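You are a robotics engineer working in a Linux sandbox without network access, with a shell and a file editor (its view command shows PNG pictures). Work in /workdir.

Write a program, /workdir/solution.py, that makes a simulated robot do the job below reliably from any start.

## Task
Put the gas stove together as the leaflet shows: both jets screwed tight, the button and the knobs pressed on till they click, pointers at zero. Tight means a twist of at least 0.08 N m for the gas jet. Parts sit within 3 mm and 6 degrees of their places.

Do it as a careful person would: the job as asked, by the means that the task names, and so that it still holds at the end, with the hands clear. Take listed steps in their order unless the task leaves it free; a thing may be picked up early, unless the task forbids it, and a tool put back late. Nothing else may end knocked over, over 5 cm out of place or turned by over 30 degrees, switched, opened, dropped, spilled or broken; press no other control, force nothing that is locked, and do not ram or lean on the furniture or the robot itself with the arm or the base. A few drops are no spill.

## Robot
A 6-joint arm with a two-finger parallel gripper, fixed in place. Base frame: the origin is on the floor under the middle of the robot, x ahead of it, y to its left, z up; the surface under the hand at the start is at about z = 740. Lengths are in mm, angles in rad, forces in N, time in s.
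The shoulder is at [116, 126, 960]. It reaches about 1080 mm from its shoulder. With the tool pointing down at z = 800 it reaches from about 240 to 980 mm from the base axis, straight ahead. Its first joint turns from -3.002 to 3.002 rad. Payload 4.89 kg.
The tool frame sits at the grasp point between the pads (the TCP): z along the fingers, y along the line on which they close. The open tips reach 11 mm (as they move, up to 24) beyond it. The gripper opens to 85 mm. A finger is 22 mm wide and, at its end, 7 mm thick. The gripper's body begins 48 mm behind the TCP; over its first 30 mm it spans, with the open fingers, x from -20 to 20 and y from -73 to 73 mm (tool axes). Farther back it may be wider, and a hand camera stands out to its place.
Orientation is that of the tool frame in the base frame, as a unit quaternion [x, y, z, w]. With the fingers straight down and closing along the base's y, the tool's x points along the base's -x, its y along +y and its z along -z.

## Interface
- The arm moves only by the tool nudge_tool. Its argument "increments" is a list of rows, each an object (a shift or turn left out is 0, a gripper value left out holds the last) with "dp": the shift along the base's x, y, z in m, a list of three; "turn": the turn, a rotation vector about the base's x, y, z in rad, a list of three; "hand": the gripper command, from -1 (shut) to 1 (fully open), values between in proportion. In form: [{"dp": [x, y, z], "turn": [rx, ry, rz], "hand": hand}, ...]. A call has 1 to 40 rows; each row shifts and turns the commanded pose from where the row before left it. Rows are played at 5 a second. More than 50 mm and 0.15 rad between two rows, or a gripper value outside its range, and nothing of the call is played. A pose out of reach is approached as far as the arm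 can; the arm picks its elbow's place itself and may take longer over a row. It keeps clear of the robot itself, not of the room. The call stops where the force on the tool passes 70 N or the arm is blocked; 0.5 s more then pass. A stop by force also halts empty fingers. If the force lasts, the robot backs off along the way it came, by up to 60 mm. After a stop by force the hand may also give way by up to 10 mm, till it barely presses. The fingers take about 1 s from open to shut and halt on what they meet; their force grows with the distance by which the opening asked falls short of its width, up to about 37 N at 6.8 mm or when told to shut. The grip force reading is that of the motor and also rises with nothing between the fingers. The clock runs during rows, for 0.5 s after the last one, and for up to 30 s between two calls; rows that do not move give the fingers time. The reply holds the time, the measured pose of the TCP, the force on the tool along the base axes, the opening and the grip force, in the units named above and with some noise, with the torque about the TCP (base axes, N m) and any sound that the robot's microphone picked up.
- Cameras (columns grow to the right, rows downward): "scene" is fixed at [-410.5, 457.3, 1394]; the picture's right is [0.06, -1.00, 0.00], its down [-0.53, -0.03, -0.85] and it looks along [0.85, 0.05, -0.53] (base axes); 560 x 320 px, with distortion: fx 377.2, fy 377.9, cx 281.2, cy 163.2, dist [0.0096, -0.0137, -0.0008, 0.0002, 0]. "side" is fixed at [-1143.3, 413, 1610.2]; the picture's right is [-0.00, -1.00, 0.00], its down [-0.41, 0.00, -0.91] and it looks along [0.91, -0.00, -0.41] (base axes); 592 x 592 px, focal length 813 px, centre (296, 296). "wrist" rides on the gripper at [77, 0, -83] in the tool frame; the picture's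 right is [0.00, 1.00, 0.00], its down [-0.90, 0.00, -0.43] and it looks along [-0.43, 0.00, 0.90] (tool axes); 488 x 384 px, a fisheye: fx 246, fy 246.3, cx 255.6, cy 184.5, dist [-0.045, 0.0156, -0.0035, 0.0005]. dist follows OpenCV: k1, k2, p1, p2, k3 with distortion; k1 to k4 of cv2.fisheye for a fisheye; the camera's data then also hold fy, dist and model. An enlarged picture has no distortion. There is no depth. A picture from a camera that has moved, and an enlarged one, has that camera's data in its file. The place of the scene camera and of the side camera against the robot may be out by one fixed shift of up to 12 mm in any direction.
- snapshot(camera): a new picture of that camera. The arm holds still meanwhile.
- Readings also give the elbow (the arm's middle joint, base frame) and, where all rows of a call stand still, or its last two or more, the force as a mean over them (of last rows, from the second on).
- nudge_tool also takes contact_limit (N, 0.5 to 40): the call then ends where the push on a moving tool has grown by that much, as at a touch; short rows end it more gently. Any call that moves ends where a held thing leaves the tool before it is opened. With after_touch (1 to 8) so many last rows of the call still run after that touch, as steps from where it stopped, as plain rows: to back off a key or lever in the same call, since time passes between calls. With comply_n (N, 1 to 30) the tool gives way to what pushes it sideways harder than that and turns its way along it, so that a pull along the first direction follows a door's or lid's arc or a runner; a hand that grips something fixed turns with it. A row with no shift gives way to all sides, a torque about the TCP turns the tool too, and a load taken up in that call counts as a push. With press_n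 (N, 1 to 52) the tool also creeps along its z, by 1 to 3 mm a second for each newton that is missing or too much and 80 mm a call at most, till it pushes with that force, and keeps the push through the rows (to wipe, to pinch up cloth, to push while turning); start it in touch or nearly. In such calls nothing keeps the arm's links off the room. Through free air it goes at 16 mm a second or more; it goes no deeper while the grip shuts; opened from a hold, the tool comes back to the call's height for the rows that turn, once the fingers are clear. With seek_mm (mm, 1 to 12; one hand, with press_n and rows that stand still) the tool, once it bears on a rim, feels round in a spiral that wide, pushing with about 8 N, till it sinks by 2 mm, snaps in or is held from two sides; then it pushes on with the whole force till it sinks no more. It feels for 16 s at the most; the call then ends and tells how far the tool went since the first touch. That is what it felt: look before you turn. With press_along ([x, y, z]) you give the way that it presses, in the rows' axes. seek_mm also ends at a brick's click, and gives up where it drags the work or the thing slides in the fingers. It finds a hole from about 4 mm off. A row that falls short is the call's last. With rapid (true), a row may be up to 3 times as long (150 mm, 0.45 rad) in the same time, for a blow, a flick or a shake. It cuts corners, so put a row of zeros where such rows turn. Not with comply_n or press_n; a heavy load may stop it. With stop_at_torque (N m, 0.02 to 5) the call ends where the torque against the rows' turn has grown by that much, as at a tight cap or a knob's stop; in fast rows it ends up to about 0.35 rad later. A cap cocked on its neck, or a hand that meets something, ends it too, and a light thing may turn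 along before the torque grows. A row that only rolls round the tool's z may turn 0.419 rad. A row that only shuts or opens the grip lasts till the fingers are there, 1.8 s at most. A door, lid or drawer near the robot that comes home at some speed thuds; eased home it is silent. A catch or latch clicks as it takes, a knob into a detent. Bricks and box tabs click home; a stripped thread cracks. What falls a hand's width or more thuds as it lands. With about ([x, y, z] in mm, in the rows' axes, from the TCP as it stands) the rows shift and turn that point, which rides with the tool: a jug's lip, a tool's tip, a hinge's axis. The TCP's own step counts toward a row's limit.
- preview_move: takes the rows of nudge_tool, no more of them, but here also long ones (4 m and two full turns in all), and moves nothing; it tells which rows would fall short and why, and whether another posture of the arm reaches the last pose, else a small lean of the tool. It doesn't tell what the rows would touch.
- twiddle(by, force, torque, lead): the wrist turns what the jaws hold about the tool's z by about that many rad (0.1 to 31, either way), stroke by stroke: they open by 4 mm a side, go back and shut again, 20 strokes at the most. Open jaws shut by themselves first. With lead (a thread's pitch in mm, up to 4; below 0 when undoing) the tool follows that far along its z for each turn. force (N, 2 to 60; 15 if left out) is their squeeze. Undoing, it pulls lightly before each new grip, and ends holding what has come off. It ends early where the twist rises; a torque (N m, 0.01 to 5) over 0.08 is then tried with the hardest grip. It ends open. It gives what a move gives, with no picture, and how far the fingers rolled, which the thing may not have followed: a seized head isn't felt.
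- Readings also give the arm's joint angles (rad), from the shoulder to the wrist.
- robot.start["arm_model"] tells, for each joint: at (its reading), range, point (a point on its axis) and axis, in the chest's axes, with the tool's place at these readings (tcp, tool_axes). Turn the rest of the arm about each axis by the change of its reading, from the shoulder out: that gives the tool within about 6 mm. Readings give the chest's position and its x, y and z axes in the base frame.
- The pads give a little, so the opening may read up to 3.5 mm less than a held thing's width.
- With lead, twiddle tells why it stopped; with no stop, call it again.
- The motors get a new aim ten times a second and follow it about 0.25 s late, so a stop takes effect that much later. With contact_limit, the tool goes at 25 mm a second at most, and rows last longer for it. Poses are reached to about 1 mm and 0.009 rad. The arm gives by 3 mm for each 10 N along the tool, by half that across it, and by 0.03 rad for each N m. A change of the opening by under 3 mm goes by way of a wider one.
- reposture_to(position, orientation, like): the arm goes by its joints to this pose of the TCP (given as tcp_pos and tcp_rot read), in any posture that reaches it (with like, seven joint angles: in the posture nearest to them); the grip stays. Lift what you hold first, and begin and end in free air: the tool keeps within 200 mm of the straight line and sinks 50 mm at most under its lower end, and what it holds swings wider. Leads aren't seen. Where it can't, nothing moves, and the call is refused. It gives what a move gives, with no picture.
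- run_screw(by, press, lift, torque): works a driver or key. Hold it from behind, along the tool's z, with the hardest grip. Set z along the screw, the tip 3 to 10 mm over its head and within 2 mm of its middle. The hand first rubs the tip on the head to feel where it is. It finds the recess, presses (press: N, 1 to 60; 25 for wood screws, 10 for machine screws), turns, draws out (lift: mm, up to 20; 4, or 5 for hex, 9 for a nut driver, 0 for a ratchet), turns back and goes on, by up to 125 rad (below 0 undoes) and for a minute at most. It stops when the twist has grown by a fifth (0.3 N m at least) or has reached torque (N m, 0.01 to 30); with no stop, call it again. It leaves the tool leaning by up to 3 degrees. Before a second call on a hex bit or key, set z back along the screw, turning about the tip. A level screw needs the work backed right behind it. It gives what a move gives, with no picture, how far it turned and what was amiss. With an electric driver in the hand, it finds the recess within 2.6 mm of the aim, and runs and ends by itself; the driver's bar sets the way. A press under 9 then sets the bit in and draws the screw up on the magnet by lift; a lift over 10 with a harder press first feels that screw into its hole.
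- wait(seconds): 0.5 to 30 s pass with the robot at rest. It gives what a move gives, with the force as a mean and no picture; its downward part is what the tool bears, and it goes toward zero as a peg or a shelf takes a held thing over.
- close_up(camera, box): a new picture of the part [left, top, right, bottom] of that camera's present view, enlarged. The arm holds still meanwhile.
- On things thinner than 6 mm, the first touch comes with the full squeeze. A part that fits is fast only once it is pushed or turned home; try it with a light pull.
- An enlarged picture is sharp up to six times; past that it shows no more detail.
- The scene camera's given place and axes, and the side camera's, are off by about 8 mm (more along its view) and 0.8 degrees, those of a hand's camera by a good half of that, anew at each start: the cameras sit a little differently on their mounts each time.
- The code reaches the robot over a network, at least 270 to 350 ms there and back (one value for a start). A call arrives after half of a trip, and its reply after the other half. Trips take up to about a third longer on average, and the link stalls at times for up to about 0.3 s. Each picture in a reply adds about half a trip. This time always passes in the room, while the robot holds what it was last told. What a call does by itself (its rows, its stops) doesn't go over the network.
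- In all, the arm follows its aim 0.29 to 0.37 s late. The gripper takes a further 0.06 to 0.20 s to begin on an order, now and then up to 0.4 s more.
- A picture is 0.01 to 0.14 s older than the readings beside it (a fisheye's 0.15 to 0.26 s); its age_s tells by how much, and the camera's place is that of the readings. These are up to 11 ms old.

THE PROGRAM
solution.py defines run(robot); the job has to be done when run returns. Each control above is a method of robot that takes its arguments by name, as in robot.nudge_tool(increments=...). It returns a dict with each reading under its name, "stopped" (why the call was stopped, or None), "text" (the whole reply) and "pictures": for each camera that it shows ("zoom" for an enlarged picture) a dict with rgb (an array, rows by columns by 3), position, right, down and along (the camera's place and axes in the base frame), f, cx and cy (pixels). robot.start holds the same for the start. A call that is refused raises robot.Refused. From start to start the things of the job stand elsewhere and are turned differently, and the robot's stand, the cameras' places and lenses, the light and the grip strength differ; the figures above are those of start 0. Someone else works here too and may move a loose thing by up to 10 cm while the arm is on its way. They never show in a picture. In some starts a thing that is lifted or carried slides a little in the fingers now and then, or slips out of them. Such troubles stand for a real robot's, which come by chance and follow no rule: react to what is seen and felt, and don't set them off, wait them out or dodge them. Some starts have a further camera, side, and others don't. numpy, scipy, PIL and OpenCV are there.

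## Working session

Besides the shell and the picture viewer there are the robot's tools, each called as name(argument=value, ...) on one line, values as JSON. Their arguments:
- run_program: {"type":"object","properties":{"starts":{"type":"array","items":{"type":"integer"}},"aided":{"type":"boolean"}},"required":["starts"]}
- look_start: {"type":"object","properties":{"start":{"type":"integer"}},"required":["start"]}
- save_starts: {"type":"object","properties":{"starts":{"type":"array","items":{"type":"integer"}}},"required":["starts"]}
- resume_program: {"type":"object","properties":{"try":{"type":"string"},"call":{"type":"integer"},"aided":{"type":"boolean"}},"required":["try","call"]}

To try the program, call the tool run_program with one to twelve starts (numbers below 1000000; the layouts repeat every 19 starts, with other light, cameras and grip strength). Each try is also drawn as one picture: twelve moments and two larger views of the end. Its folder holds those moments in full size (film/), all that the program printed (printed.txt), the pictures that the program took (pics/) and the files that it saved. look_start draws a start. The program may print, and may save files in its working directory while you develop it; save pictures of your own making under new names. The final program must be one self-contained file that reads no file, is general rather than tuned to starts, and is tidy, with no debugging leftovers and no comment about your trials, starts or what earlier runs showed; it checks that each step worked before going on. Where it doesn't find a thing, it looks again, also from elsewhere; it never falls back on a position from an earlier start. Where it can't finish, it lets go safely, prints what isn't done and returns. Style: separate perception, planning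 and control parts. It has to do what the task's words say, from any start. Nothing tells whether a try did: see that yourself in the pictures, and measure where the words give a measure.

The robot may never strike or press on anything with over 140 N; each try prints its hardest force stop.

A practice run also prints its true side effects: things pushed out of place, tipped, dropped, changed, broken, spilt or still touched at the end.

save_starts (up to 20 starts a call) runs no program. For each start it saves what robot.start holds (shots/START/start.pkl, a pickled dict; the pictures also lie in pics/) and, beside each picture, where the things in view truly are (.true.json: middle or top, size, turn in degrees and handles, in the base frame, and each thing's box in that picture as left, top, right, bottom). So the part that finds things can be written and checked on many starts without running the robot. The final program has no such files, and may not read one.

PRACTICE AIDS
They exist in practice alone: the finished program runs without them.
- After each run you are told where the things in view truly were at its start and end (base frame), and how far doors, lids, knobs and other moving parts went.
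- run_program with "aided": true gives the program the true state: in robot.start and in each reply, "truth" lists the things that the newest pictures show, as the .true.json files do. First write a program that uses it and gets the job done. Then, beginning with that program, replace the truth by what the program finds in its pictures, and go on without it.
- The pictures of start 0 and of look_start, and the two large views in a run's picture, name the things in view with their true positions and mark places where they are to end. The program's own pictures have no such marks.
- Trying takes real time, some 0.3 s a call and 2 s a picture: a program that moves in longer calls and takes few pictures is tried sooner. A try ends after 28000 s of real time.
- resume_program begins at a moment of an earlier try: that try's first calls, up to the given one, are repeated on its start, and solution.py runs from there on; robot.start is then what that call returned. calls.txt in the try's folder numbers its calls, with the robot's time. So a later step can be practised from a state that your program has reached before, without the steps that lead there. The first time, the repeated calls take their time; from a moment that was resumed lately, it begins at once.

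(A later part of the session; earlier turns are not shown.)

```bash
cd /workdir && cat src/p3_view.py
```

```text
# ======================================================================================
# Perception
# ======================================================================================

def blur(image, sigma):
    return cv2.GaussianBlur(image, (0, 0), sigma)


def sample(image, pixels):
    pixels = pixels.astype(np.float32)
    return cv2.remap(image, pixels[..., 0], pixels[..., 1], cv2.INTER_LINEAR)


def edge_field(rgb, sigma=0.8):
    """For each pixel the edge's doubled angle as a vector, of length 1 for any clear edge."""
    soft = blur(np.sqrt(rgb + 8), sigma)
    dx, dy = (cv2.Sobel(soft, cv2.CV_32F, a, 1 - a) / 8 for a in (1, 0))
    xx, yy, xy = (dx * dx).sum(-1), (dy * dy).sum(-1), (dx * dy).sum(-1)
    return np.stack([xx - yy, 2 * xy], -1) / (xx + yy + 0.03)[..., None]


def doubled(normals):
    x, y = normals[..., 0], normals[..., 1]
    return np.stack([x * x - y * y, 2 * x * y], -1)


class View:
    """A picture and its camera. error and bias correct the place that the camera is given."""

    def __init__(self, picture, error=np.eye(4), bias=np.zeros(3)):
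        self.picture = picture
        self.pose = shift(*(picture["position"] - bias))
        axes = np.array([picture[name] for name in ("right", "down", "along")]).T
        self.pose[:3, :3] = Rotation.from_matrix(axes).as_matrix()
        self.pose = self.pose @ error
        self.place = self.pose[:3, 3]
        self.focal = np.array([picture["f"], picture.get("fy", picture["f"])])
        self.centre = np.array([picture["cx"], picture["cy"]])
        self.size = np.array(picture["rgb"].shape[1::-1])

    @property
    def rgb(self):
        return self.picture["rgb"].astype(np.float32)

    def slopes(self, points):
        local = (np.asarray(points, float) - self.place) @ self.pose[:3, :3]
        return local[..., :2] / np.maximum(local[..., 2:], 1e-3)

    def bend(self, radius):
        """How far from the centre the lens puts a ray of that slope."""
        model, k = self.picture.get("model"), self.picture.get("dist")
        if model == "fisheye":
            angle = np.arctan(radius)
            return angle * np.polyval([*k[::-1], 1], angle ** 2)
        if model == "radial":
            return radius * np.polyval([k[4], k[1], k[0], 1], np.minimum(radius, 1.5) ** 2)
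        return radius

    def project(self, points):
        slopes = self.slopes(points)
        radius = np.linalg.norm(slopes, axis=-1, keepdims=True) + 1e-9
        return slopes * self.bend(radius) / radius * self.focal + self.centre

    def rays(self, pixels):
        flat = (pixels - self.centre) / self.focal
        radii = np.tan(np.linspace(0, 1.5, 600))
        radius = np.interp(np.linalg.norm(flat, axis=-1, keepdims=True), self.bend(radii), radii)
        return unit(np.c_[unit(flat) * radius, np.ones(len(flat))]) @ self.pose[:3, :3].T

    def inside(self, pixels, margin=3):
        return ((pixels > margin) & (pixels < self.size - 1 - margin)).all(-1)

    def scale(self, point):
        """Pixels for each mm at that point."""
        return self.focal[0] / ((point - self.place) @ self.pose[:3, 2])


class EdgeFit:
    """Lays a shape on the edges that one or more views show."""

    def __init__(self, shape, views):
        self.shape, self.views = shape, views
        self.images = [blur(np.sqrt(view.rgb + 8), 0.7) for view in views]
        self.fields = [edge_field(view.rgb, 1.0) for view in views]

    def visible(self, pose, view):
        """The shape's points that face the camera, their pixels and the edges' normals there."""
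        shape = moved(self.shape, pose)
        towards = unit(view.place - shape[:, :3])
        first, second = ((towards * shape[:, k:k + 3]).sum(1) for k in (6, 9))
        seen = np.where(shape[:, 12] > 0, first * second < 0, np.maximum(first, second) > 0.12)
        pixels = view.project(shape[:, :3])
        seen &= view.inside(pixels, 6)
        along = unit(view.project(shape[seen, :3] + 0.1 * shape[seen, 3:6]) - pixels[seen])
        return self.shape[seen, :3], pixels[seen], along[:, ::-1] * [1, -1]

    def quality(self, pose):
        """The share of the shape's edges that the views bear out."""
        marks = [0.0]
        for view, field in zip(self.views, self.fields):
            _, pixels, normals = self.visible(pose, view)
            if len(pixels):
                marks.extend((sample(field, pixels[None])[0] * doubled(normals)).sum(1))
        return np.mean(marks)

    def search(self, poses, shifts, softness):
        """The best of the poses, each tried with all shifts (in base axes)."""
        fields = [blur(field, softness * view.scale(poses[0][:3, 3]))
                  for view, field in zip(self.views, self.fields)]
        best = -np.inf, poses[0]
        for pose in poses:
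            marks, count = np.zeros(len(shifts)), 1
            for view, field in zip(self.views, fields):
                points, pixels, normals = self.visible(pose, view)
                if len(points):
                    points = apply(pose, points)
                    slope = np.stack([view.project(points + axis) - pixels for axis in np.eye(3)])
                    found = sample(field, pixels + np.tensordot(shifts, slope, 1))
                    marks += (found * doubled(normals)).sum((1, 2))
                    count += len(points)
            if marks.max() / count > best[0]:
                best = marks.max() / count, shift(*shifts[marks.argmax()]) @ pose
        return best[1]

    def nearest_edges(self, image, pixels, normals, reach):
        """How far along its normal each pixel has an edge, and how clear that is."""
        steps = np.arange(-reach - 1, reach + 1.1, 0.5)
        profile = sample(image, pixels[:, None] + steps[:, None] * normals[:, None])
        strength = np.linalg.norm(profile[:, 2:] - profile[:, :-2], axis=-1)
        left, middle, right = strength[:, :-2], strength[:, 1:-1], strength[:, 2:]
        steps = steps[2:-2]
        worth = np.sqrt(middle) * np.exp(-(steps / reach) ** 2) * (middle >= np.maximum(left, right))
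        at = np.arange(len(pixels)), worth.argmax(1)
        between = (right[at] - left[at]) / (4 * middle[at] - 2 * left[at] - 2 * right[at] + 1e-6)
        clear = (worth[at] > 0) * middle[at] ** 2 / (middle[at] ** 2 + 0.06)
        return steps[at[1]] + 0.5 * np.clip(between, -1, 1), clear

    def refine(self, pose, axes, free, reach=1.2):
        """Moves the pose onto the edges. free numbers the shifts (0-2) and turns (3-5) allowed in axes."""
        def step(pose, change):
            whole = np.zeros(6)
            whole[list(free)] = change
            frame = axes.copy()
            frame[:3, 3] = apply(pose, self.shape[:, :3].mean(0))
            return frame @ shift(*whole[:3]) @ turn(*whole[3:] / 20) @ inverse(frame) @ pose

        for width in reach * np.array([1, 1, 0.7, 0.7, 0.5, 0.5, 0.4]):
            rows, gaps, weights = [], [], []
            for view, image in zip(self.views, self.images):
                points, pixels, normals = self.visible(pose, view)
                if len(points) < 5:
                    continue
                scale = view.scale(pose[:3, 3])
                span = max(2.0, width * scale)
                gap, clear = self.nearest_edges(image, pixels, normals, span)
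                rows.append(np.stack([((view.project(apply(step(pose, change), points)) - pixels)
                                       * normals).sum(1) * 100 for change in np.eye(len(free)) / 100], 1))
                gaps.append(gap)
                weights.append(clear / (1 + (3 * gap / span) ** 2))
            if not rows:
                break
            rows, gaps, weights = np.vstack(rows), np.hstack(gaps), np.hstack(weights)
            normal = rows.T @ (rows * weights[:, None]) + np.eye(len(free))
            pose = step(pose, np.linalg.solve(normal, rows.T @ (gaps * weights)))
        return pose


def lattice(span, step, *axes):
    """Shifts within span along each of the axes."""
    steps = np.arange(-span, span + step / 2, step)
    return np.array(list(product(steps, repeat=len(axes)))) @ np.array(axes, float)
```

```bash
cd /workdir && cat src/p4_find.py
```

```text
def ramp(values, low, high):
    return np.clip((values - low) / (high - low), 0, 1)


def colour(rgb, name):
    """How well each pixel has that colour, from 0 to 1."""
    red, green, blue = rgb[..., 0], rgb[..., 1], rgb[..., 2]
    if name == "blue":
        return ramp((blue - red) / (blue + 5), 0.25, 0.45)
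    if name == "red":
        return ramp((red - np.maximum(green, blue)) / (red + 10), 0.3, 0.45)
    if name == "yellow":
        return ramp((np.minimum(red, 1.3 * green) - blue) / (red + 10), 0.2, 0.45)
    return 1 - ramp(np.ptp(rgb, axis=-1) / (rgb.max(-1) + 10), 0.2, 0.4)


def correlate(image, kernel):
    return cv2.filter2D(image, -1, kernel.astype(np.float32), borderType=cv2.BORDER_CONSTANT)


class Plan:
    """A level grid of 2 * half mm round a frame, onto which views are laid as seen from above."""

    def __init__(self, frame, half, step):
        self.frame, self.step = frame, step
        self.count = 8 * np.ceil(np.array(half) / (4 * step)).astype(int)

    def local(self, columns, rows):
        return (np.stack([columns, rows], -1) - (self.count - 1) / 2) * self.step

    def point(self, columns, rows, height=0.0):
        flat = self.local(columns, rows)
        return apply(self.frame, np.concatenate([flat, 0 * flat[..., :1] + height], -1))

    def points(self):
        return self.point(*np.meshgrid(*map(np.arange, self.count)))

    def offsets(self, span):
        """The x and y of a kernel's cells."""
        cells = int(span / self.step)
        return np.stack(np.meshgrid(*[np.arange(-cells, cells + 1) * self.step] * 2), -1)

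    def lay(self, view, height=0.0):
        """The view's colours at that height, and how well it shows each cell."""
        points = self.point(*np.meshgrid(*[np.arange(1.5, n, 4) for n in self.count]), height)
        pixels = view.project(points)
        across, down = np.moveaxis(view.slopes(points), -1, 0)
        past_fingers = (down < 0.12) | ((abs(across) < 0.25) & (down < 0.5))
        towards = view.place - points
        weight = (view.inside(pixels, 8) & past_fingers & (np.hypot(across, down) < 1.4)) \
            * (view.focal[0] * towards[..., 2] / (towards ** 2).sum(-1)) ** 2
        size = tuple(map(int, self.count))
        return sample(view.rgb, cv2.resize(pixels, size)), cv2.resize(weight.astype(np.float32), size)

    def merge(self, views, height=0.0):
        """The mean colours and edge field of the views at that height."""
        total, weights = 0, 1e-3
        for view in views:
            rgb, weight = self.lay(view, height)
            total = total + np.dstack([rgb, edge_field(rgb, 0.6)]) * weight[..., None]
            weights = weights + weight
        total /= weights[..., None]
        return total[..., :3].copy(), total[..., 3:].copy()

    def best_oblong(self, image, half, flank, yaws):
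        """For each cell, how well the image shows an oblong there and nothing beside it, and its yaw."""
        offsets = self.offsets(np.hypot(*half) + flank)
        best, best_yaw = np.full(image.shape, -1.0), np.zeros(image.shape)
        for yaw in yaws:
            beyond = (abs(offsets @ turn(z=yaw)[:2, :2]) - half).max(-1)
            within, beside = beyond < 0, (beyond > flank / 4) & (beyond < flank)
            marks = correlate(image, within / within.sum() - 0.6 * beside / beside.sum())
            best_yaw[marks > best] = yaw
            best = np.maximum(best, marks)
        return best, best_yaw

    def peaks(self, marks, spacing, count):
        """The best cells of a map, each with its mark, place and index."""
        marks, found = marks.astype(np.float32), []
        for _ in range(count):
            row, column = np.unravel_index(marks.argmax(), marks.shape)
            found.append((marks[row, column], self.point(column, row), (row, column)))
            cv2.circle(marks, (int(column), int(row)), int(spacing / self.step), -9, -1)
        return found


# ---------------------------------------------------------------- the stove and the camera's mount

def spot_stove(view, plan):
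    """The mark and rough pose of the blue top's middle; its front and back are not told apart."""
    points = plan.points()
    pixels = view.project(points)
    blue = colour(sample(view.rgb, pixels), "blue") * view.inside(pixels)
    marks, yaws = plan.best_oblong(blue, STOVE_HALF, 30, np.radians(np.arange(0, 180, 3)))
    mark, place, cell = plan.peaks(marks, 1, 1)[0]
    return mark, shift(*place) @ turn(z=yaw_of(plan.frame) + yaws[cell])


def find_specks(view, frame):
    """Where the view shows the enamel's white specks on the level of that frame."""
    plan = Plan(frame, (200, 130), 0.5)
    rgb, weight = plan.lay(view)
    soft = blur(rgb, 2)
    enamel = ((soft[..., 2] - soft[..., 0] > 0.18 * soft[..., 2] + 3) & (weight > 0)).astype(np.uint8)
    enamel = cv2.erode(cv2.morphologyEx(enamel, cv2.MORPH_CLOSE, np.ones((7, 7))), np.ones((13, 13)),
                       borderValue=0) > 0
    if not enamel.any():
        return np.zeros((0, 3))
    light = rgb[..., 0] + rgb[..., 1]
    spot = blur(light, 1.1) - blur(light, 2.8)
    least = max(4, 7.5 * np.median(abs(spot[enamel])))
    y, x = np.nonzero((spot == cv2.dilate(spot, np.ones((7, 7)))) & (spot > least) & enamel)
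    top = 4 * spot[y, x] + 1e-6
    left, right, above, below = spot[y, x - 1], spot[y, x + 1], spot[y - 1, x], spot[y + 1, x]
    return plan.point(x + (right - left) / (top - 2 * left - 2 * right),
                      y + (below - above) / (top - 2 * above - 2 * below))


def pair_up(first, second, reach, tolerance):
    """Indices of the points that agree on the likeliest shift between two sets."""
    shifts = (first[:, None, :2] - second[None, :, :2]).reshape(-1, 2)
    shifts = shifts[np.hypot(*shifts.T) < reach]
    if len(shifts) == 0:
        return np.zeros((2, 0), int)
    votes = cKDTree(shifts).query_ball_point(shifts, tolerance, return_length=True)
    gaps, partners = cKDTree(second[:, :2]).query(first[:, :2] - shifts[votes.argmax()])
    return np.array([np.nonzero(gaps < tolerance)[0], partners[gaps < tolerance]])


def fit_mount(pictures, tools):
    """The camera's stated pose on the hand, and by how much its stated places differ from the readings."""
    cameras = [View(picture).pose for picture in pictures]
    rows = np.vstack([np.c_[tool[:3, :3], np.eye(3)] for tool in tools] + [np.eye(6)[3:] * 0.05])
    gaps = np.hstack([camera[:3, 3] - tool[:3, 3] for camera, tool in zip(cameras, tools)] + [np.zeros(3)])
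    solution = np.linalg.lstsq(rows, gaps, rcond=None)[0]
    mount = shift(*solution[:3])
    turns = [tool[:3, :3].T @ camera[:3, :3] for camera, tool in zip(cameras, tools)]
    mount[:3, :3] = Rotation.from_matrix(turns).mean().as_matrix()
    return mount, solution[3:]


def calibrate(views, frame):
    """The error of the camera's mount that makes all views agree on the specks.

    Gives that error, the specks' places and how far the views still disagree (None if too few agree).
    """
    rays = [apply(inverse(view.pose), find_specks(view, frame)) for view in views]

    def land(guess):
        cameras = [view.pose @ shift(*guess[:3]) @ turn(*guess[3:6]) for view in views]
        turned = [ray @ camera[:3, :3].T for ray, camera in zip(rays, cameras)]
        return [camera[:3, 3] + ray * (guess[6] - camera[2, 3]) / ray[:, 2:]
                for ray, camera in zip(turned, cameras)]

    def match(guess, reach, tolerance):
        specks = land(guess)
        found = [(a, b, *pair_up(specks[a], specks[b], reach, tolerance))
                 for a, b in combinations(range(len(views)), 2)]
        return [pairs for pairs in found if len(pairs[2]) > 15]

    def misfit(guess, matches):
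        specks = land(guess)
        return np.vstack([specks[a][i] - specks[b][j] for a, b, i, j in matches])[:, :2].ravel()

    guesses = [np.r_[0, 0, depth, 0, 0, 0, frame[2, 3]] for depth in (0, -12, 12, -24, 24)]
    guess = max(guesses, key=lambda guess: sum(len(pairs[2]) for pairs in match(guess, 25, 1.2)))
    for reach, tolerance in ((25, 1.2), (6, 0.9), (2, 0.7)):
        matches = match(guess, reach, tolerance)
        if len(matches) < len(views):
            return None
        guess = least_squares(misfit, guess, args=(matches,), loss="soft_l1", f_scale=0.3, x_scale="jac").x
    specks = np.vstack(land(guess))
    groups = cKDTree(specks).query_ball_point(specks, 0.8)
    specks = np.array([specks[group].mean(0) for k, group in enumerate(groups) if k == min(group)])
    return shift(*guess[:3]) @ turn(*guess[3:6]), specks, misfit(guess, matches).std()


def fit_stove(views, middle):
    """The bare stove's exact pose from the rough pose of its middle, and the fit's quality."""
    fit = EdgeFit(STOVE_SHAPE, views[:1])
    poses = [middle @ turn(z=half + yaw) @ inverse(STOVE_MIDDLE)
             for half in (0, np.pi) for yaw in np.radians(np.arange(-5, 5.1, 1))]
    pose = fit.search(poses, lattice(24, 1.5, *np.eye(3)[:2]), 1.0)
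    fit = EdgeFit(STOVE_SHAPE, views)
    pose = fit.refine(fit.refine(pose, np.eye(4), (0, 1, 5), 2.5), np.eye(4), (0, 1, 5))
    return pose, fit.quality(pose)


def follow_stove(view, stove, specks):
    """The stove's present pose by its specks (known in its frame), or None if the view doesn't tell."""
    seen = apply(inverse(stove), find_specks(view, stove @ STOVE_MIDDLE))
    if len(seen) < 8:
        return None
    if np.mean(cKDTree(specks).query(seen)[0] < 1) > 0.5:
        return stove
    tries = [pair_up(apply(turn(z=yaw), seen[:60]), specks, 120, 1) for yaw in np.radians(np.arange(-20, 20))]
    i, j = max(tries, key=lambda pairs: pairs.shape[1])
    if len(i) < 16:
        return None
    change = least_squares(lambda c: (apply(shift(*c[:2]) @ turn(z=c[2]), specks[j]) - seen[i]).ravel(),
                           np.zeros(3), loss="soft_l1").x
    return stove @ shift(*change[:2]) @ turn(z=change[2])


# ---------------------------------------------------------------- the table and what stands on it

def find_leaflet(views, table):
    """The leaflet's frame (on its foot line, y towards its back), half width and run per rise, or None."""
    sift = cv2.SIFT_create(700)
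    marks = []
    for view in views:
        keys, codes = sift.detectAndCompute(cv2.cvtColor(view.picture["rgb"], cv2.COLOR_RGB2GRAY), None)
        if len(keys) > 5:
            marks.append((view.place, view.rays(np.array([key.pt for key in keys])), codes))
    cloud = [np.zeros((0, 3))]
    for (a, rays_a, codes_a), (b, rays_b, codes_b) in combinations(marks, 2):
        pairs = [(best.queryIdx, best.trainIdx) for best, second in cv2.BFMatcher().knnMatch(codes_a, codes_b, 2)
                 if best.distance < 0.8 * second.distance]
        if pairs and np.linalg.norm(b - a) > 100:
            first, second = rays_a[[i for i, _ in pairs]], rays_b[[j for _, j in pairs]]
            normal = np.cross(first, second)
            depth = (np.cross(b - a, second) * normal).sum(1) / ((normal ** 2).sum(1) + 1e-9)
            meet = (abs(unit(normal) @ (b - a)) < 4) & (depth > 200) & (depth < 900)
            cloud.append((a + first * depth[:, None])[meet])
    cloud = apply(inverse(table), np.vstack(cloud))
    cloud = cloud[(cloud[:, 2] > 15) & (cloud[:, 2] < 330) & (np.hypot(*cloud[:, :2].T) < 480)]
    if len(cloud) < 30:
        return None
    best = np.zeros(len(cloud), bool)
    for a, b, c in cloud[np.random.default_rng(0).integers(len(cloud), size=(3000, 3))]:
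        normal = unit(np.cross(b - a, c - a))
        near = abs((cloud - a) @ normal) < 4
        if 0.15 < abs(normal[2]) < 0.75 and near.sum() > best.sum():
            best = near
    if best.sum() < 25:
        return None
    sheet = cloud[best]
    middle = sheet.mean(0)
    normal = np.linalg.svd(sheet - middle, full_matrices=False)[2][2]
    normal *= np.sign(normal[2])
    run = normal[2] / np.hypot(*normal[:2])
    frame = shift(*middle[:2]) @ turn(z=np.arctan2(normal[0], -normal[1])) @ shift(y=-run * middle[2])
    low, high = np.percentile(apply(inverse(frame), sheet)[:, 0], (1, 99))
    return table @ frame @ shift((low + high) / 2), (high - low) / 2 + 25, run


def find_rims(views, table):
    """The table's left, right and near edge, each as outward normal and its distance from the origin."""
    plan = Plan(table, (720, 720), 3)
    field = plan.merge(views)[1]
    cells = plan.local(*np.meshgrid(*map(np.arange, plan.count)))

    def strongest(yaw):
        normal = outward(np.array(yaw))[:2]
        out, beside = cells @ normal, cells @ [-normal[1], normal[0]]
        band = (out > 230) & (out < 700) & (abs(beside) < 270)
        marks = np.bincount((out[band] / 3).astype(int), field[band] @ doubled(normal)) / 180
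        return marks.max(), yaw, 3 * marks.argmax() + 1.5

    sides = np.pi * np.array([0.5, 1, 1.5])
    rims = max(([strongest(yaw + side) for side in sides] for yaw in np.radians(np.arange(-35, 35, 0.7))),
               key=lambda rims: sum(rim[0] for rim in rims))
    normals = [table[:3, :3] @ outward(np.array(yaw)) for _, yaw, _ in rims]
    return [(normal, normal @ table[:3, 3] + (distance if mark > 0.2 else 700))
            for normal, (mark, _, distance) in zip(normals, rims)]


def round_marks(plan, kind, rgb, field):
    """For each cell, how much the top of a round part of that kind seems to lie there."""
    _, inner, name = kind.face
    offsets = plan.offsets(kind.radius + 12)
    radius = np.linalg.norm(offsets, axis=-1)
    rims = sum(np.exp(-(radius - r) ** 2 / 2) / r for r in (kind.radius - 0.3, inner) if r)
    kernel = doubled(unit(offsets)) * (rims / rims.sum())[..., None]
    marks = sum(correlate(field[..., k].copy(), kernel[..., k]) for k in range(2))
    top = (radius < kind.radius - 1) & (radius >= inner)
    around = (radius > kind.radius + 6) & (radius < kind.radius + 12)
    top, around = top / top.sum(), around / around.sum()
    if name == "dark":
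        darker = ramp(correlate(np.log(rgb.mean(-1) + 5), around - top), 0.05, 0.45)
        return marks + 0.6 * darker * correlate(colour(rgb, "grey"), top)
    return marks + 0.6 * correlate(colour(rgb, name), top if name == "grey" else top - around)


def notch_on_top(views, pose):
    """Above 0 if the views show a gap in the upper edge of the bar at that pose, below 0 if in the lower."""
    total = 0.0
    for view in views:
        x, y, z = unit(apply(inverse(pose), view.place) - 86.5 * UP)
        spots = [[(along + k, 0, height) for k in (-1, 0, 1)] for height in (92.5, 80.5) for along in (0, -11, 11)]
        pixels = view.project(apply(pose, spots))
        if view.inside(pixels).all() and abs(y) > max(0.25, 1.3 * abs(x)):
            light = np.log(sample(view.rgb, pixels).mean((1, 2)) + 5).reshape(2, 3)
            gaps = light[:, 0] - light[:, 1:].mean(1)
            total += (gaps[0] - gaps[1]) * view.scale(pose[:3, 3]) ** 2
    return total


def fit_standing(kind, views, guess, span, turns=None):
    """The pose of a part that stands upright near the guess, and the fit's quality."""
    if turns is None:
        turns = np.arange(-4, 5) if kind in BARS else {JET: range(0, 60, 5), KNOB: range(0, 180, 5)}.get(kind, [0])
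    fit = EdgeFit(kind.shape, views)
    pose = fit.search([guess @ turn(z=yaw) for yaw in np.radians(turns)], lattice(span, 0.8, *np.eye(3)[:2]), 0.4)
    pose = fit.refine(pose, np.eye(4), (0, 1, 5) if len(turns) > 1 else (0, 1))
    if kind is KNOB:
        ends = [[(0, side * (BLADE + k), 26) for k in range(-3, 4)] for side in (-1, 1)]
        white = sum(sample(view.rgb, view.project(apply(pose, ends)))[..., 1].mean(1) for view in views)
        pose = pose @ turn(z=np.pi * (white[1] > white[0]))
    return pose, fit.quality(pose)


def best_views(views, point, count):
    """The views that show that point largest and clear of the fingers."""
    showing = [view for view in views if view.inside(view.project(point), 12) and view.slopes(point)[1] < 0.12]
    return sorted(showing, key=lambda view: np.linalg.norm(view.place - point) / view.focal[0])[:count]


def find_parts(views, table, is_free, wanted):
    """The loose parts that stand on the table. wanted lists their kinds; is_free tells where they may be."""
    plan = Plan(table @ shift(-50), (430, 700), 1.5)
    points = plan.points()
    free = is_free(points)
    rgb = plan.merge(views)[0]
    grey = np.median(rgb[free & (rgb.sum(-1) > 0)], axis=0)
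    balance = grey.mean() / grey
    found = []
    for height in sorted({kind.face[0] for kind in wanted if kind.face}):
        rgb, field = plan.merge(views, height)
        for kind in {kind for kind in wanted if kind.face and kind.face[0] == height}:
            marks = round_marks(plan, kind, rgb * balance, field) * free
            found += [(mark, Part(kind, shift(*place))) for mark, place, _ in plan.peaks(marks, 15, 5) if mark > 0.75]
    if any(kind in BARS for kind in wanted):
        black = 1 - ramp(plan.merge(views, BAR_IN_RACK + 90)[0].mean(-1) / grey.mean(), 0.35, 0.7)
        wood = cv2.blur(colour(plan.merge(views, 25)[0] * balance, "yellow"), (35, 35))
        marks, yaws = plan.best_oblong(black, np.array([74, 3.5]), 16, np.radians(np.arange(0, 180, 3)))
        for mark, place, cell in plan.peaks(marks * (wood > 0.2) * free, 25, 10):
            guess = shift(*place + BAR_IN_RACK * UP) @ turn(z=yaw_of(table) + yaws[cell])
            near = best_views(views, place + 90 * UP, 4)
            pose, quality = fit_standing(LOWER_BAR, near, guess, 10)
            if mark > 0.2 and quality > 0.35:
                found.append((1.5 + quality, Part(BARS[int(notch_on_top(near, pose) < 0)], pose)))
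    parts, left = [], list(wanted)
    for _, part in sorted(found, key=lambda entry: -entry[0]):
        kind = part.kind if part.kind in left else LOOKALIKE.get(part.kind)
        apart = [np.linalg.norm((part.pose - other.pose)[:2, 3]) - max(other.kind.radius, part.kind.radius)
                 for other in parts]
        if kind in left and min(apart, default=99) > 12:
            left.remove(kind)
            parts.append(Part(kind, part.pose))
    return parts


def fit_held(kind, view, tool, expected):
    """The pose of the part in the fingers, given the pose expected there, and the fit's quality."""
    fit = EdgeFit(kind.shape, [view])
    expected = tool @ expected
    grip = tool @ shift(z=18)
    if kind is DISH:
        swings = [turn(roll, pitch) for roll in np.arange(-0.4, 0.41, 0.04) for pitch in np.arange(-0.2, 0.21, 0.05)]
        pose = fit.search([grip @ swing @ inverse(grip) @ expected for swing in swings],
                          lattice(4, 1, tool[:3, 0], tool[:3, 2]), 0.8)
        pose = fit.refine(fit.refine(pose, tool, range(5), 2.5), tool, range(5))
        return inverse(tool) @ pose, fit.quality(pose)
    still = fit.refine(expected, tool, (0, 1))
    slid = fit.search([grip @ turn(y=pitch) @ inverse(grip) @ still for pitch in np.arange(-0.4, 0.41, 0.04)],
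                      lattice(9, 0.6, tool[:3, 0], tool[:3, 2]), 0.3)
    slid = fit.refine(slid, tool, (0, 1, 2, 4))
    pose = slid if fit.quality(slid) > fit.quality(still) + 0.08 else still
    return inverse(tool) @ pose, fit.quality(pose)


def fit_seated(kind, view, home):
    """How far over its home a part stands on the stove, and the fit's quality."""
    fit = EdgeFit(kind.shape, [view])
    turns = np.radians(range(0, 60, 5)) if kind is JET else [0]
    pose = fit.search([home @ turn(z=yaw) for yaw in turns], np.arange(-2, kind.lead + 2, 0.3)[:, None] * UP, 0.5)
    return pose[2, 3] - home[2, 3], fit.quality(fit.refine(pose, np.eye(4), (0, 1)))
```

```bash
cd /workdir && cat src/p5_plan.py src/p6_ctrl.py
```

```text
# ======================================================================================
# Planning
# ======================================================================================

SPARE = 6           # gap between each open finger and the part
HOVER = 80          # height over a grip from which the part is looked at
ROLL_LIMIT = 2.95


def raised(pose, height):
    return shift(z=height) @ pose


def tip_reach(opening):
    """How far the fingertips stand beyond the TCP."""
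    return np.interp(opening, [0, 16, 30, 44, 58, 70, 85], [24, 24.2, 23.6, 22, 19.4, 16.4, 11.1])


@lru_cache(maxsize=None)
def hand_balls(opening):
    """Balls (x, y, z, radius) that cover the hand in the tool's frame."""
    tip, half = tip_reach(opening), opening / 2
    finger = [(x, half + 6, tip - up, 7) for x in (-6, 6) for up in (7, 20)]
    finger += [(0, half + 17, tip - 45, 17), (0, half / 2 + 40, -55, 17), (0, half / 2 + 40, -82, 17),
               (0, 20, -70, 22)]
    body = [(0, 0, z, 41) for z in (-125, -175, -225, -265)] + [(-42, 0, -95, 20), (83, 0, -96, 21)]
    return np.array(finger + [(x, -y, z, radius) for x, y, z, radius in finger] + body)


def part_balls(kind, pose):
    """Balls that cover the underside of a part at that pose."""
    if kind in BARS:
        spots = [(x, 0, z) for x in (-70, 70) for z in (7, 45, 85)] + [(x, 0, 85) for x in (-35, 0, 35)]
    else:
        spots = np.r_[max(1, kind.radius - 7) * outward(np.arange(12) * np.pi / 6), [[0, 0, 0]]] + 7 * UP
    return np.c_[apply(pose, spots), np.full(len(spots), 7)]


def grip_on(kind, yaw, along, across, lean):
    """The tool's pose in a part's frame."""
    tips = max(kind.tips, kind.floor + 11 * abs(np.sin(lean)))
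    return turn(z=yaw) @ shift(along, across, tips) @ DOWN @ turn(y=lean) @ shift(z=-tip_reach(kind.width))


class Reach:
    """The arm's kinematics, with the elbow up."""

    def __init__(self, start):
        model = start["arm_model"]
        points, axes = np.array(model["point"]) + start["chest position"], np.array(model["axis"])
        tcp = np.array(model["tcp"]) + start["chest position"]

        def off_axis(point, joint):
            return np.linalg.norm(np.cross(point - points[joint], axes[joint]))

        self.base = points[0]
        self.length = off_axis(points[3], 1) + off_axis(points[4], 3)
        self.hand = off_axis(tcp, 5)
        wrist = tcp - self.hand * axes[6]
        self.aside, self.link = (wrist - self.base) @ axes[1], off_axis(wrist, 4)

    def solve(self, tool):
        """The reach to spare, the first and the last joint, and balls that cover the wrist."""
        along, ahead = tool[:3, 2], -tool[:3, 0]
        wrist = tool[:3, 3] - self.hand * along
        x, y, _ = wrist - self.base
        swing = np.arctan2(y, x) - np.arcsin(min(1, self.aside / np.hypot(x, y)))
        left = np.array([-np.sin(swing), np.cos(swing), 0])
        link = unit(np.cross(along, left))
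        joint = wrist - self.link * link
        spare = self.length - np.linalg.norm(joint - self.aside * left - self.base)
        roll = np.arctan2(np.cross(link, ahead) @ along, link @ ahead)
        return spare, swing, roll, np.c_[joint - np.outer([-15, 65, 145], left), [42, 42, 42]]

    def within(self, tool, spare=20, most=470):
        """The pose, moved towards or away from the base until the arm holds it with ease."""
        out = unit((tool[:3, 3] - self.base) * [1, 1, 0])
        for _ in range(60):
            now = self.solve(tool)[0]
            if spare <= now <= most:
                break
            tool = shift(*out * (5 if now > most else -5)) @ tool
        return tool

    def between(self, start, goal):
        """A function from 0..1 to the poses on the way, and the way's length and angle."""
        yaws = [yaw_of(pose @ DOWN) for pose in (start, goal)]
        leans = [rotvec(pose @ DOWN @ turn(z=-yaw)) for pose, yaw in zip((start, goal), yaws)]
        (_, swing, roll, _), (_, last_swing, last_roll, _) = self.solve(start), self.solve(goal)
        spin = wrap(last_swing - swing) - (last_roll - roll)
        spin += wrap(yaws[1] - yaws[0] - spin)
        way, tilt = goal[:3, 3] - start[:3, 3], leans[1] - leans[0]

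        def pose(share):
            return shift(*start[:3, 3] + share * way) @ turn(*leans[0] + share * tilt) \
                @ turn(z=yaws[0] + share * spin) @ DOWN
        return pose, np.linalg.norm(way), abs(spin) + np.linalg.norm(tilt)


def block(pose, half, radius, height):
    """An obstacle: an upright box with round corners whose top is that high over the pose."""
    return np.r_[pose[:2, 3], yaw_of(pose), half, radius, pose[2, 3] + height]


def distances(blocks, points):
    """From each point to the nearest block."""
    x, y, yaw, half_x, half_y, radius, top = np.array(blocks).T
    dx, dy = points[..., :1] - x, points[..., 1:2] - y
    along = abs(dx * np.cos(yaw) + dy * np.sin(yaw)) - half_x
    across = abs(dy * np.cos(yaw) - dx * np.sin(yaw)) - half_y
    beside = np.hypot(np.maximum(along, 0), np.maximum(across, 0)) - radius
    beside += np.minimum(np.maximum(along, across), 0)
    above = points[..., 2:] - top
    outside = np.hypot(np.maximum(beside, 0), np.maximum(above, 0))
    return (outside + np.minimum(np.maximum(beside, above), 0)).min(-1)


@dataclass
class World:
    """What is known of the scene, and the choices that depend on it."""
    reach: Reach
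    table: np.ndarray = None        # on the table under the stove, x away from the robot
    stove: np.ndarray = None
    leaflet: tuple = None
    rims: list = field(default_factory=list)
    racks: list = field(default_factory=list)
    loose: list = field(default_factory=list)
    seated: list = field(default_factory=list)      # kinds and places on the stove

    def home(self, kind, place):
        return self.stove @ place @ shift(z=kind.seat)

    def stove_block(self):
        return block(self.stove @ STOVE_MIDDLE, STOVE_HALF, 0, 0)

    def leaflet_blocks(self):
        if self.leaflet is None:
            return []
        frame, half, run = self.leaflet
        return [block(frame @ shift(y=run * height + 40), (half, 40), 0, height + 10) for height in range(0, 310, 20)]

    def blocks(self, but=None):
        """All obstacles, leaving out round ones and bars whose middle is under the pose but."""
        things = [(part.kind, part.pose) for part in self.loose]
        things += [(kind, self.home(kind, place)) for kind, place in self.seated]
        blocks = [block(pose, (kind.half_length, 0), kind.radius, kind.height) for kind, pose in things]
        blocks += [block(self.stove @ at, (9.3, 6.3), 0, 12) for at in SOCKETS]
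        blocks += [block(self.stove @ at, (0, 0), 11, 24) for at in (LEFT, RIGHT)]
        blocks += [block(self.stove @ at, (0, 0), 7, 16) for at in SPINDLES]
        blocks = [one for one in blocks if but is None or np.linalg.norm(one[:2] - but[:2, 3]) > 6]
        blocks += [block(self.table, (2000, 2000), 0, 0), self.stove_block()]
        return blocks + self.racks + self.leaflet_blocks()

    def inside_rims(self, points, rims=slice(None)):
        return np.min([limit - points @ normal for normal, limit in self.rims[rims]] + [0 * points[..., 0] + 999], 0)

    def is_free(self, points):
        """Whether a loose part could stand at those points of the table."""
        blocks = [self.stove_block()] + self.leaflet_blocks()[:8:3]
        return np.all([distances([one], points) > 4 for one in blocks], 0) & (self.inside_rims(points) > 8)

    def balls(self, tool, opening, load=None):
        balls = hand_balls(opening) if load is None else np.r_[hand_balls(opening), load]
        return np.r_[np.c_[apply(tool, balls[:, :3]), balls[:, 3]], self.reach.solve(tool)[3]]

    def overhang(self, balls):
        """How near each ball comes to what may stand beyond the table's two ends."""
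        return self.inside_rims(balls[:, :3], slice(0, 3, 2)) - balls[:, 3]

    def cost(self, tool, opening, blocks, lift):
        """How awkward it is to work at that pose and to rise by lift from it."""
        spare, _, roll, _ = self.reach.solve(tool)
        spare = min(spare, self.reach.solve(raised(tool, lift))[0])
        if spare < 8 or abs(roll) > ROLL_LIMIT:
            return np.inf
        balls = self.balls(tool, opening)
        gaps = np.r_[distances(blocks, balls[:, :3]) - balls[:, 3], self.overhang(balls).min()]
        margins = np.r_[np.where(balls[:, 3] < 10, 8, 18), 18]
        return (np.maximum(0, margins - gaps) ** 2).sum() + 3 * max(0, 20 - spare) + roll ** 2

    def seating(self, kind, held, home, roll=None):
        """The cost and the turn about its axis with which the held part best goes to its home."""
        blocks = self.blocks(but=home)
        choices = []
        for yaw in 2 * np.pi * np.arange(kind.stances) / kind.stances:
            tool = home @ turn(z=yaw) @ inverse(held)
            cost = self.cost(tool, kind.width + 2 * SPARE, blocks, kind.lead + 40)
            if roll is not None:
                cost += 30 * (self.reach.solve(tool)[2] - roll) ** 2
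            choices.append((cost, yaw))
        return min(choices)

    def grasp(self, part, home, tool):
        """The best pose of the tool to take the part with, or None if it is out of reach."""
        kind, blocks = part.kind, self.blocks(but=part.pose)
        roll = self.reach.solve(tool)[2]
        choices = []
        for (yaw, along, across), lean in product(kind.grips, np.arange(-6, 7) * 0.08):
            pose = part.pose @ grip_on(kind, yaw, along, across, lean)
            cost = self.cost(pose, kind.width + 2 * SPARE, blocks, 115 if kind in BARS else HOVER)
            if cost < np.inf:
                cost += (1500 if kind is JET else 400) * abs(lean) + abs(along) / 2
                choices.append((cost + 2 * abs(self.reach.solve(pose)[2] - roll), pose))
        best = np.inf, None
        for cost, pose in sorted(choices, key=lambda choice: choice[0])[:40]:
            if cost < best[0]:
                cost += self.seating(kind, inverse(pose) @ part.pose, home)[0]
                best = (cost, pose) if cost < best[0] else best
        return best[1]

    def free_spot(self, kind):
        """A roomy place on the table, in easy reach."""
        points = apply(self.table, lattice(400, 20, *np.eye(3)[:2]))
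        blocks = [one for one in self.blocks() if one[-1] > self.table[2, 3] + 1]
        room = np.minimum(distances(blocks, points), self.inside_rims(points) - 40)
        away = np.linalg.norm((points - self.reach.base)[:, :2], axis=1)
        return shift(*points[np.argmax(np.minimum(room, kind.radius + 70) - abs(away - 520) / 10)])

    def is_clear(self, tool, opening, load=None, margin=15):
        balls = self.balls(tool, opening, load)
        return (distances(self.blocks(), balls[:, :3]) - balls[:, 3]).min() > margin

    def route(self, start, goal, opening, load=None):
        """Waypoints that lead over all obstacles: up, across and down."""
        def poses(a, b):
            pose, length, angle = self.reach.between(a, b)
            return [pose(share) for share in np.linspace(0, 1, int(2 + length / 20 + angle / 0.15))]

        def overhang(tool):
            return min(0, self.overhang(self.balls(tool, opening, load)).min() - 10)

        def inwards(pose):
            return shift(*120 * unit((self.table - pose)[:3, 3] * [1, 1, 0])) @ pose

        for level in max(start[2, 3], goal[2, 3]) + np.arange(0, 300, 15):
            way = [self.reach.within(raised(pose, level - pose[2, 3]), 8, 520) for pose in (start, goal)]
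            if min(map(overhang, poses(*way))) < min(map(overhang, way)) - 3:
                way[1:1] = map(inwards, way)
            if all(self.is_clear(pose, opening, load) for a, b in zip(way, way[1:]) for pose in poses(a, b)):
                break
        return way + [goal]


# ======================================================================================
# Control
# ======================================================================================

OPEN = 85
TABLE_GUESS = 740
GIVE = 0.3          # mm that the arm gives along the tool for each N


class Setback(Exception):
    """A step did not work and may be tried again."""


class Arm:
    """Moves the arm. Rows build on the commanded pose, so that is kept as aim."""

    def __init__(self, robot):
        self.robot, self.reach = robot, Reach(robot.start)
        self.read(robot.start)
        self.aim, self.rests = self.pose, 0
        self.opening = OPEN

    def read(self, reply):
        self.reply, self.width = reply, reply["width"]
        self.force = np.array(reply.get("mean force", reply["wrist_force"]), float)
        self.pose = shift(*reply["tcp_pos"])
        self.pose[:3, :3] = Rotation.from_quat(reply["tcp_rot"]).as_matrix()

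    def resync(self):
        self.aim, self.rests = self.pose, 1

    def rows(self, poses):
        return [dict(dp=list((after - before)[:3, 3] / 1000), turn=list(rotvec(after @ inverse(before))))
                for before, after in zip([self.aim, *poses], poses)]

    def play(self, poses, opening=None, **options):
        """Goes through the poses, one for each row. Tells whether all were played."""
        for first in range(0, len(poses), 40):
            rows = self.rows(poses[first:first + 40])
            if opening is not None:
                self.opening = min(opening, OPEN)
                rows[0]["hand"] = self.opening / (OPEN / 2) - 1
            self.read(self.robot.nudge_tool(increments=rows, **options))
            if self.reply["stopped"] or "out of reach" in self.reply["text"]:
                self.resync()
                return False
            self.aim = poses[first:first + 40][-1]
        return True

    def stretch(self, start, goal, step):
        """Poses from start to goal that set off and arrive gently."""
        pose, length, angle = self.reach.between(start, goal)
        count = int(np.ceil(max(length / step, angle / 0.14) - 1e-3))
        if count == 0:
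            return []
        speeds = np.minimum(np.minimum(np.arange(count + 2), np.arange(count + 2)[::-1]) + 0.5, 2)
        return [pose(share) for share in np.cumsum(speeds) / speeds.sum()]

    def move(self, *goals, step=47, opening=None, settle=False):
        """Moves through free air."""
        poses = [pose for a, b in zip([self.aim, *goals], goals) for pose in self.stretch(a, b, step)]
        if not self.play(poses + [goals[-1]] * (3 if settle else 1), opening):
            raise Setback("the move ended early: " + (self.reply["stopped"] or "out of reach"))
        if settle and np.linalg.norm((self.pose - self.aim)[:3, 3]) > 1.5:
            self.play([self.aim] * 2)
            self.rests = self.rests or 1
        if settle and self.rests:
            self.rests += 1
            error = self.pose @ inverse(self.aim)
            self.aim = shift(*self.aim[:3, 3] + (self.pose - self.aim)[:3, 3] / self.rests) \
                @ turn(*rotvec(error) / self.rests) @ shift(*-self.aim[:3, 3]) @ self.aim

    def lower(self, distance, limit, step):
        """Goes straight down until something pushes back. Tells whether it did."""
        start, count = self.aim, int(np.ceil(distance / step))
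        poses = [raised(start, -distance * (k + 1) / count) for k in range(count)]
        if self.play(poses, contact_limit=limit):
            return False
        self.aim = raised(start, (self.pose - start)[2, 3])
        return True

    def press(self, force, rows=3, seek=None):
        """Pushes straight down; with seek it feels round for the hole."""
        options = dict(seek_mm=seek) if seek else {}
        self.play([self.aim] * rows, press_n=force, press_along=[0, 0, -1], **options)
        self.resync()
        self.aim = raised(self.aim, -GIVE * max(0, self.force[2]))

    def grip(self, opening):
        self.play([self.aim], opening)


class Eye:
    """The hand's camera."""

    def __init__(self, robot, arm):
        self.robot, self.arm = robot, arm
        self.lens = robot.start["pictures"]["wrist"]
        self.mount = inverse(arm.pose) @ View(self.lens).pose
        self.error, self.bias = np.eye(4), np.zeros(3)

    def view(self, picture):
        return View(picture, self.error, self.bias)

    def whole(self):
        return self.view(self.robot.snapshot(camera="wrist")["pictures"]["wrist"])

    def close(self, point, size):
        """An enlarged picture of about size mm round that point."""
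        lens = View(self.lens, inverse(View(self.lens).pose) @ self.arm.pose @ self.mount @ self.error)
        side = np.clip(lens.focal[0] * size / np.linalg.norm(point - lens.place), 82, 260)
        corner = np.clip(lens.project(point) - side / 2, 0, lens.size - side)
        box = [int(value) for value in (*corner, *corner + side)]
        return self.view(self.robot.close_up(camera="wrist", box=box)["pictures"]["zoom"])

    def aimed(self, place, target, yaw, ahead=0.15):
        """The tool pose with the camera at place that has target a little ahead of the fingers' direction."""
        sight = turn(z=yaw)[:3, :3] @ [np.sin(ahead), 0, -np.cos(ahead)]
        wanted = unit(target - place)
        tilt = unit(np.cross(sight, wanted)) * np.arccos(np.clip(sight @ wanted, -1, 1))
        return shift(*place) @ turn(*tilt) @ turn(z=yaw) @ DOWN @ shift(*-self.mount[:3, 3])
```

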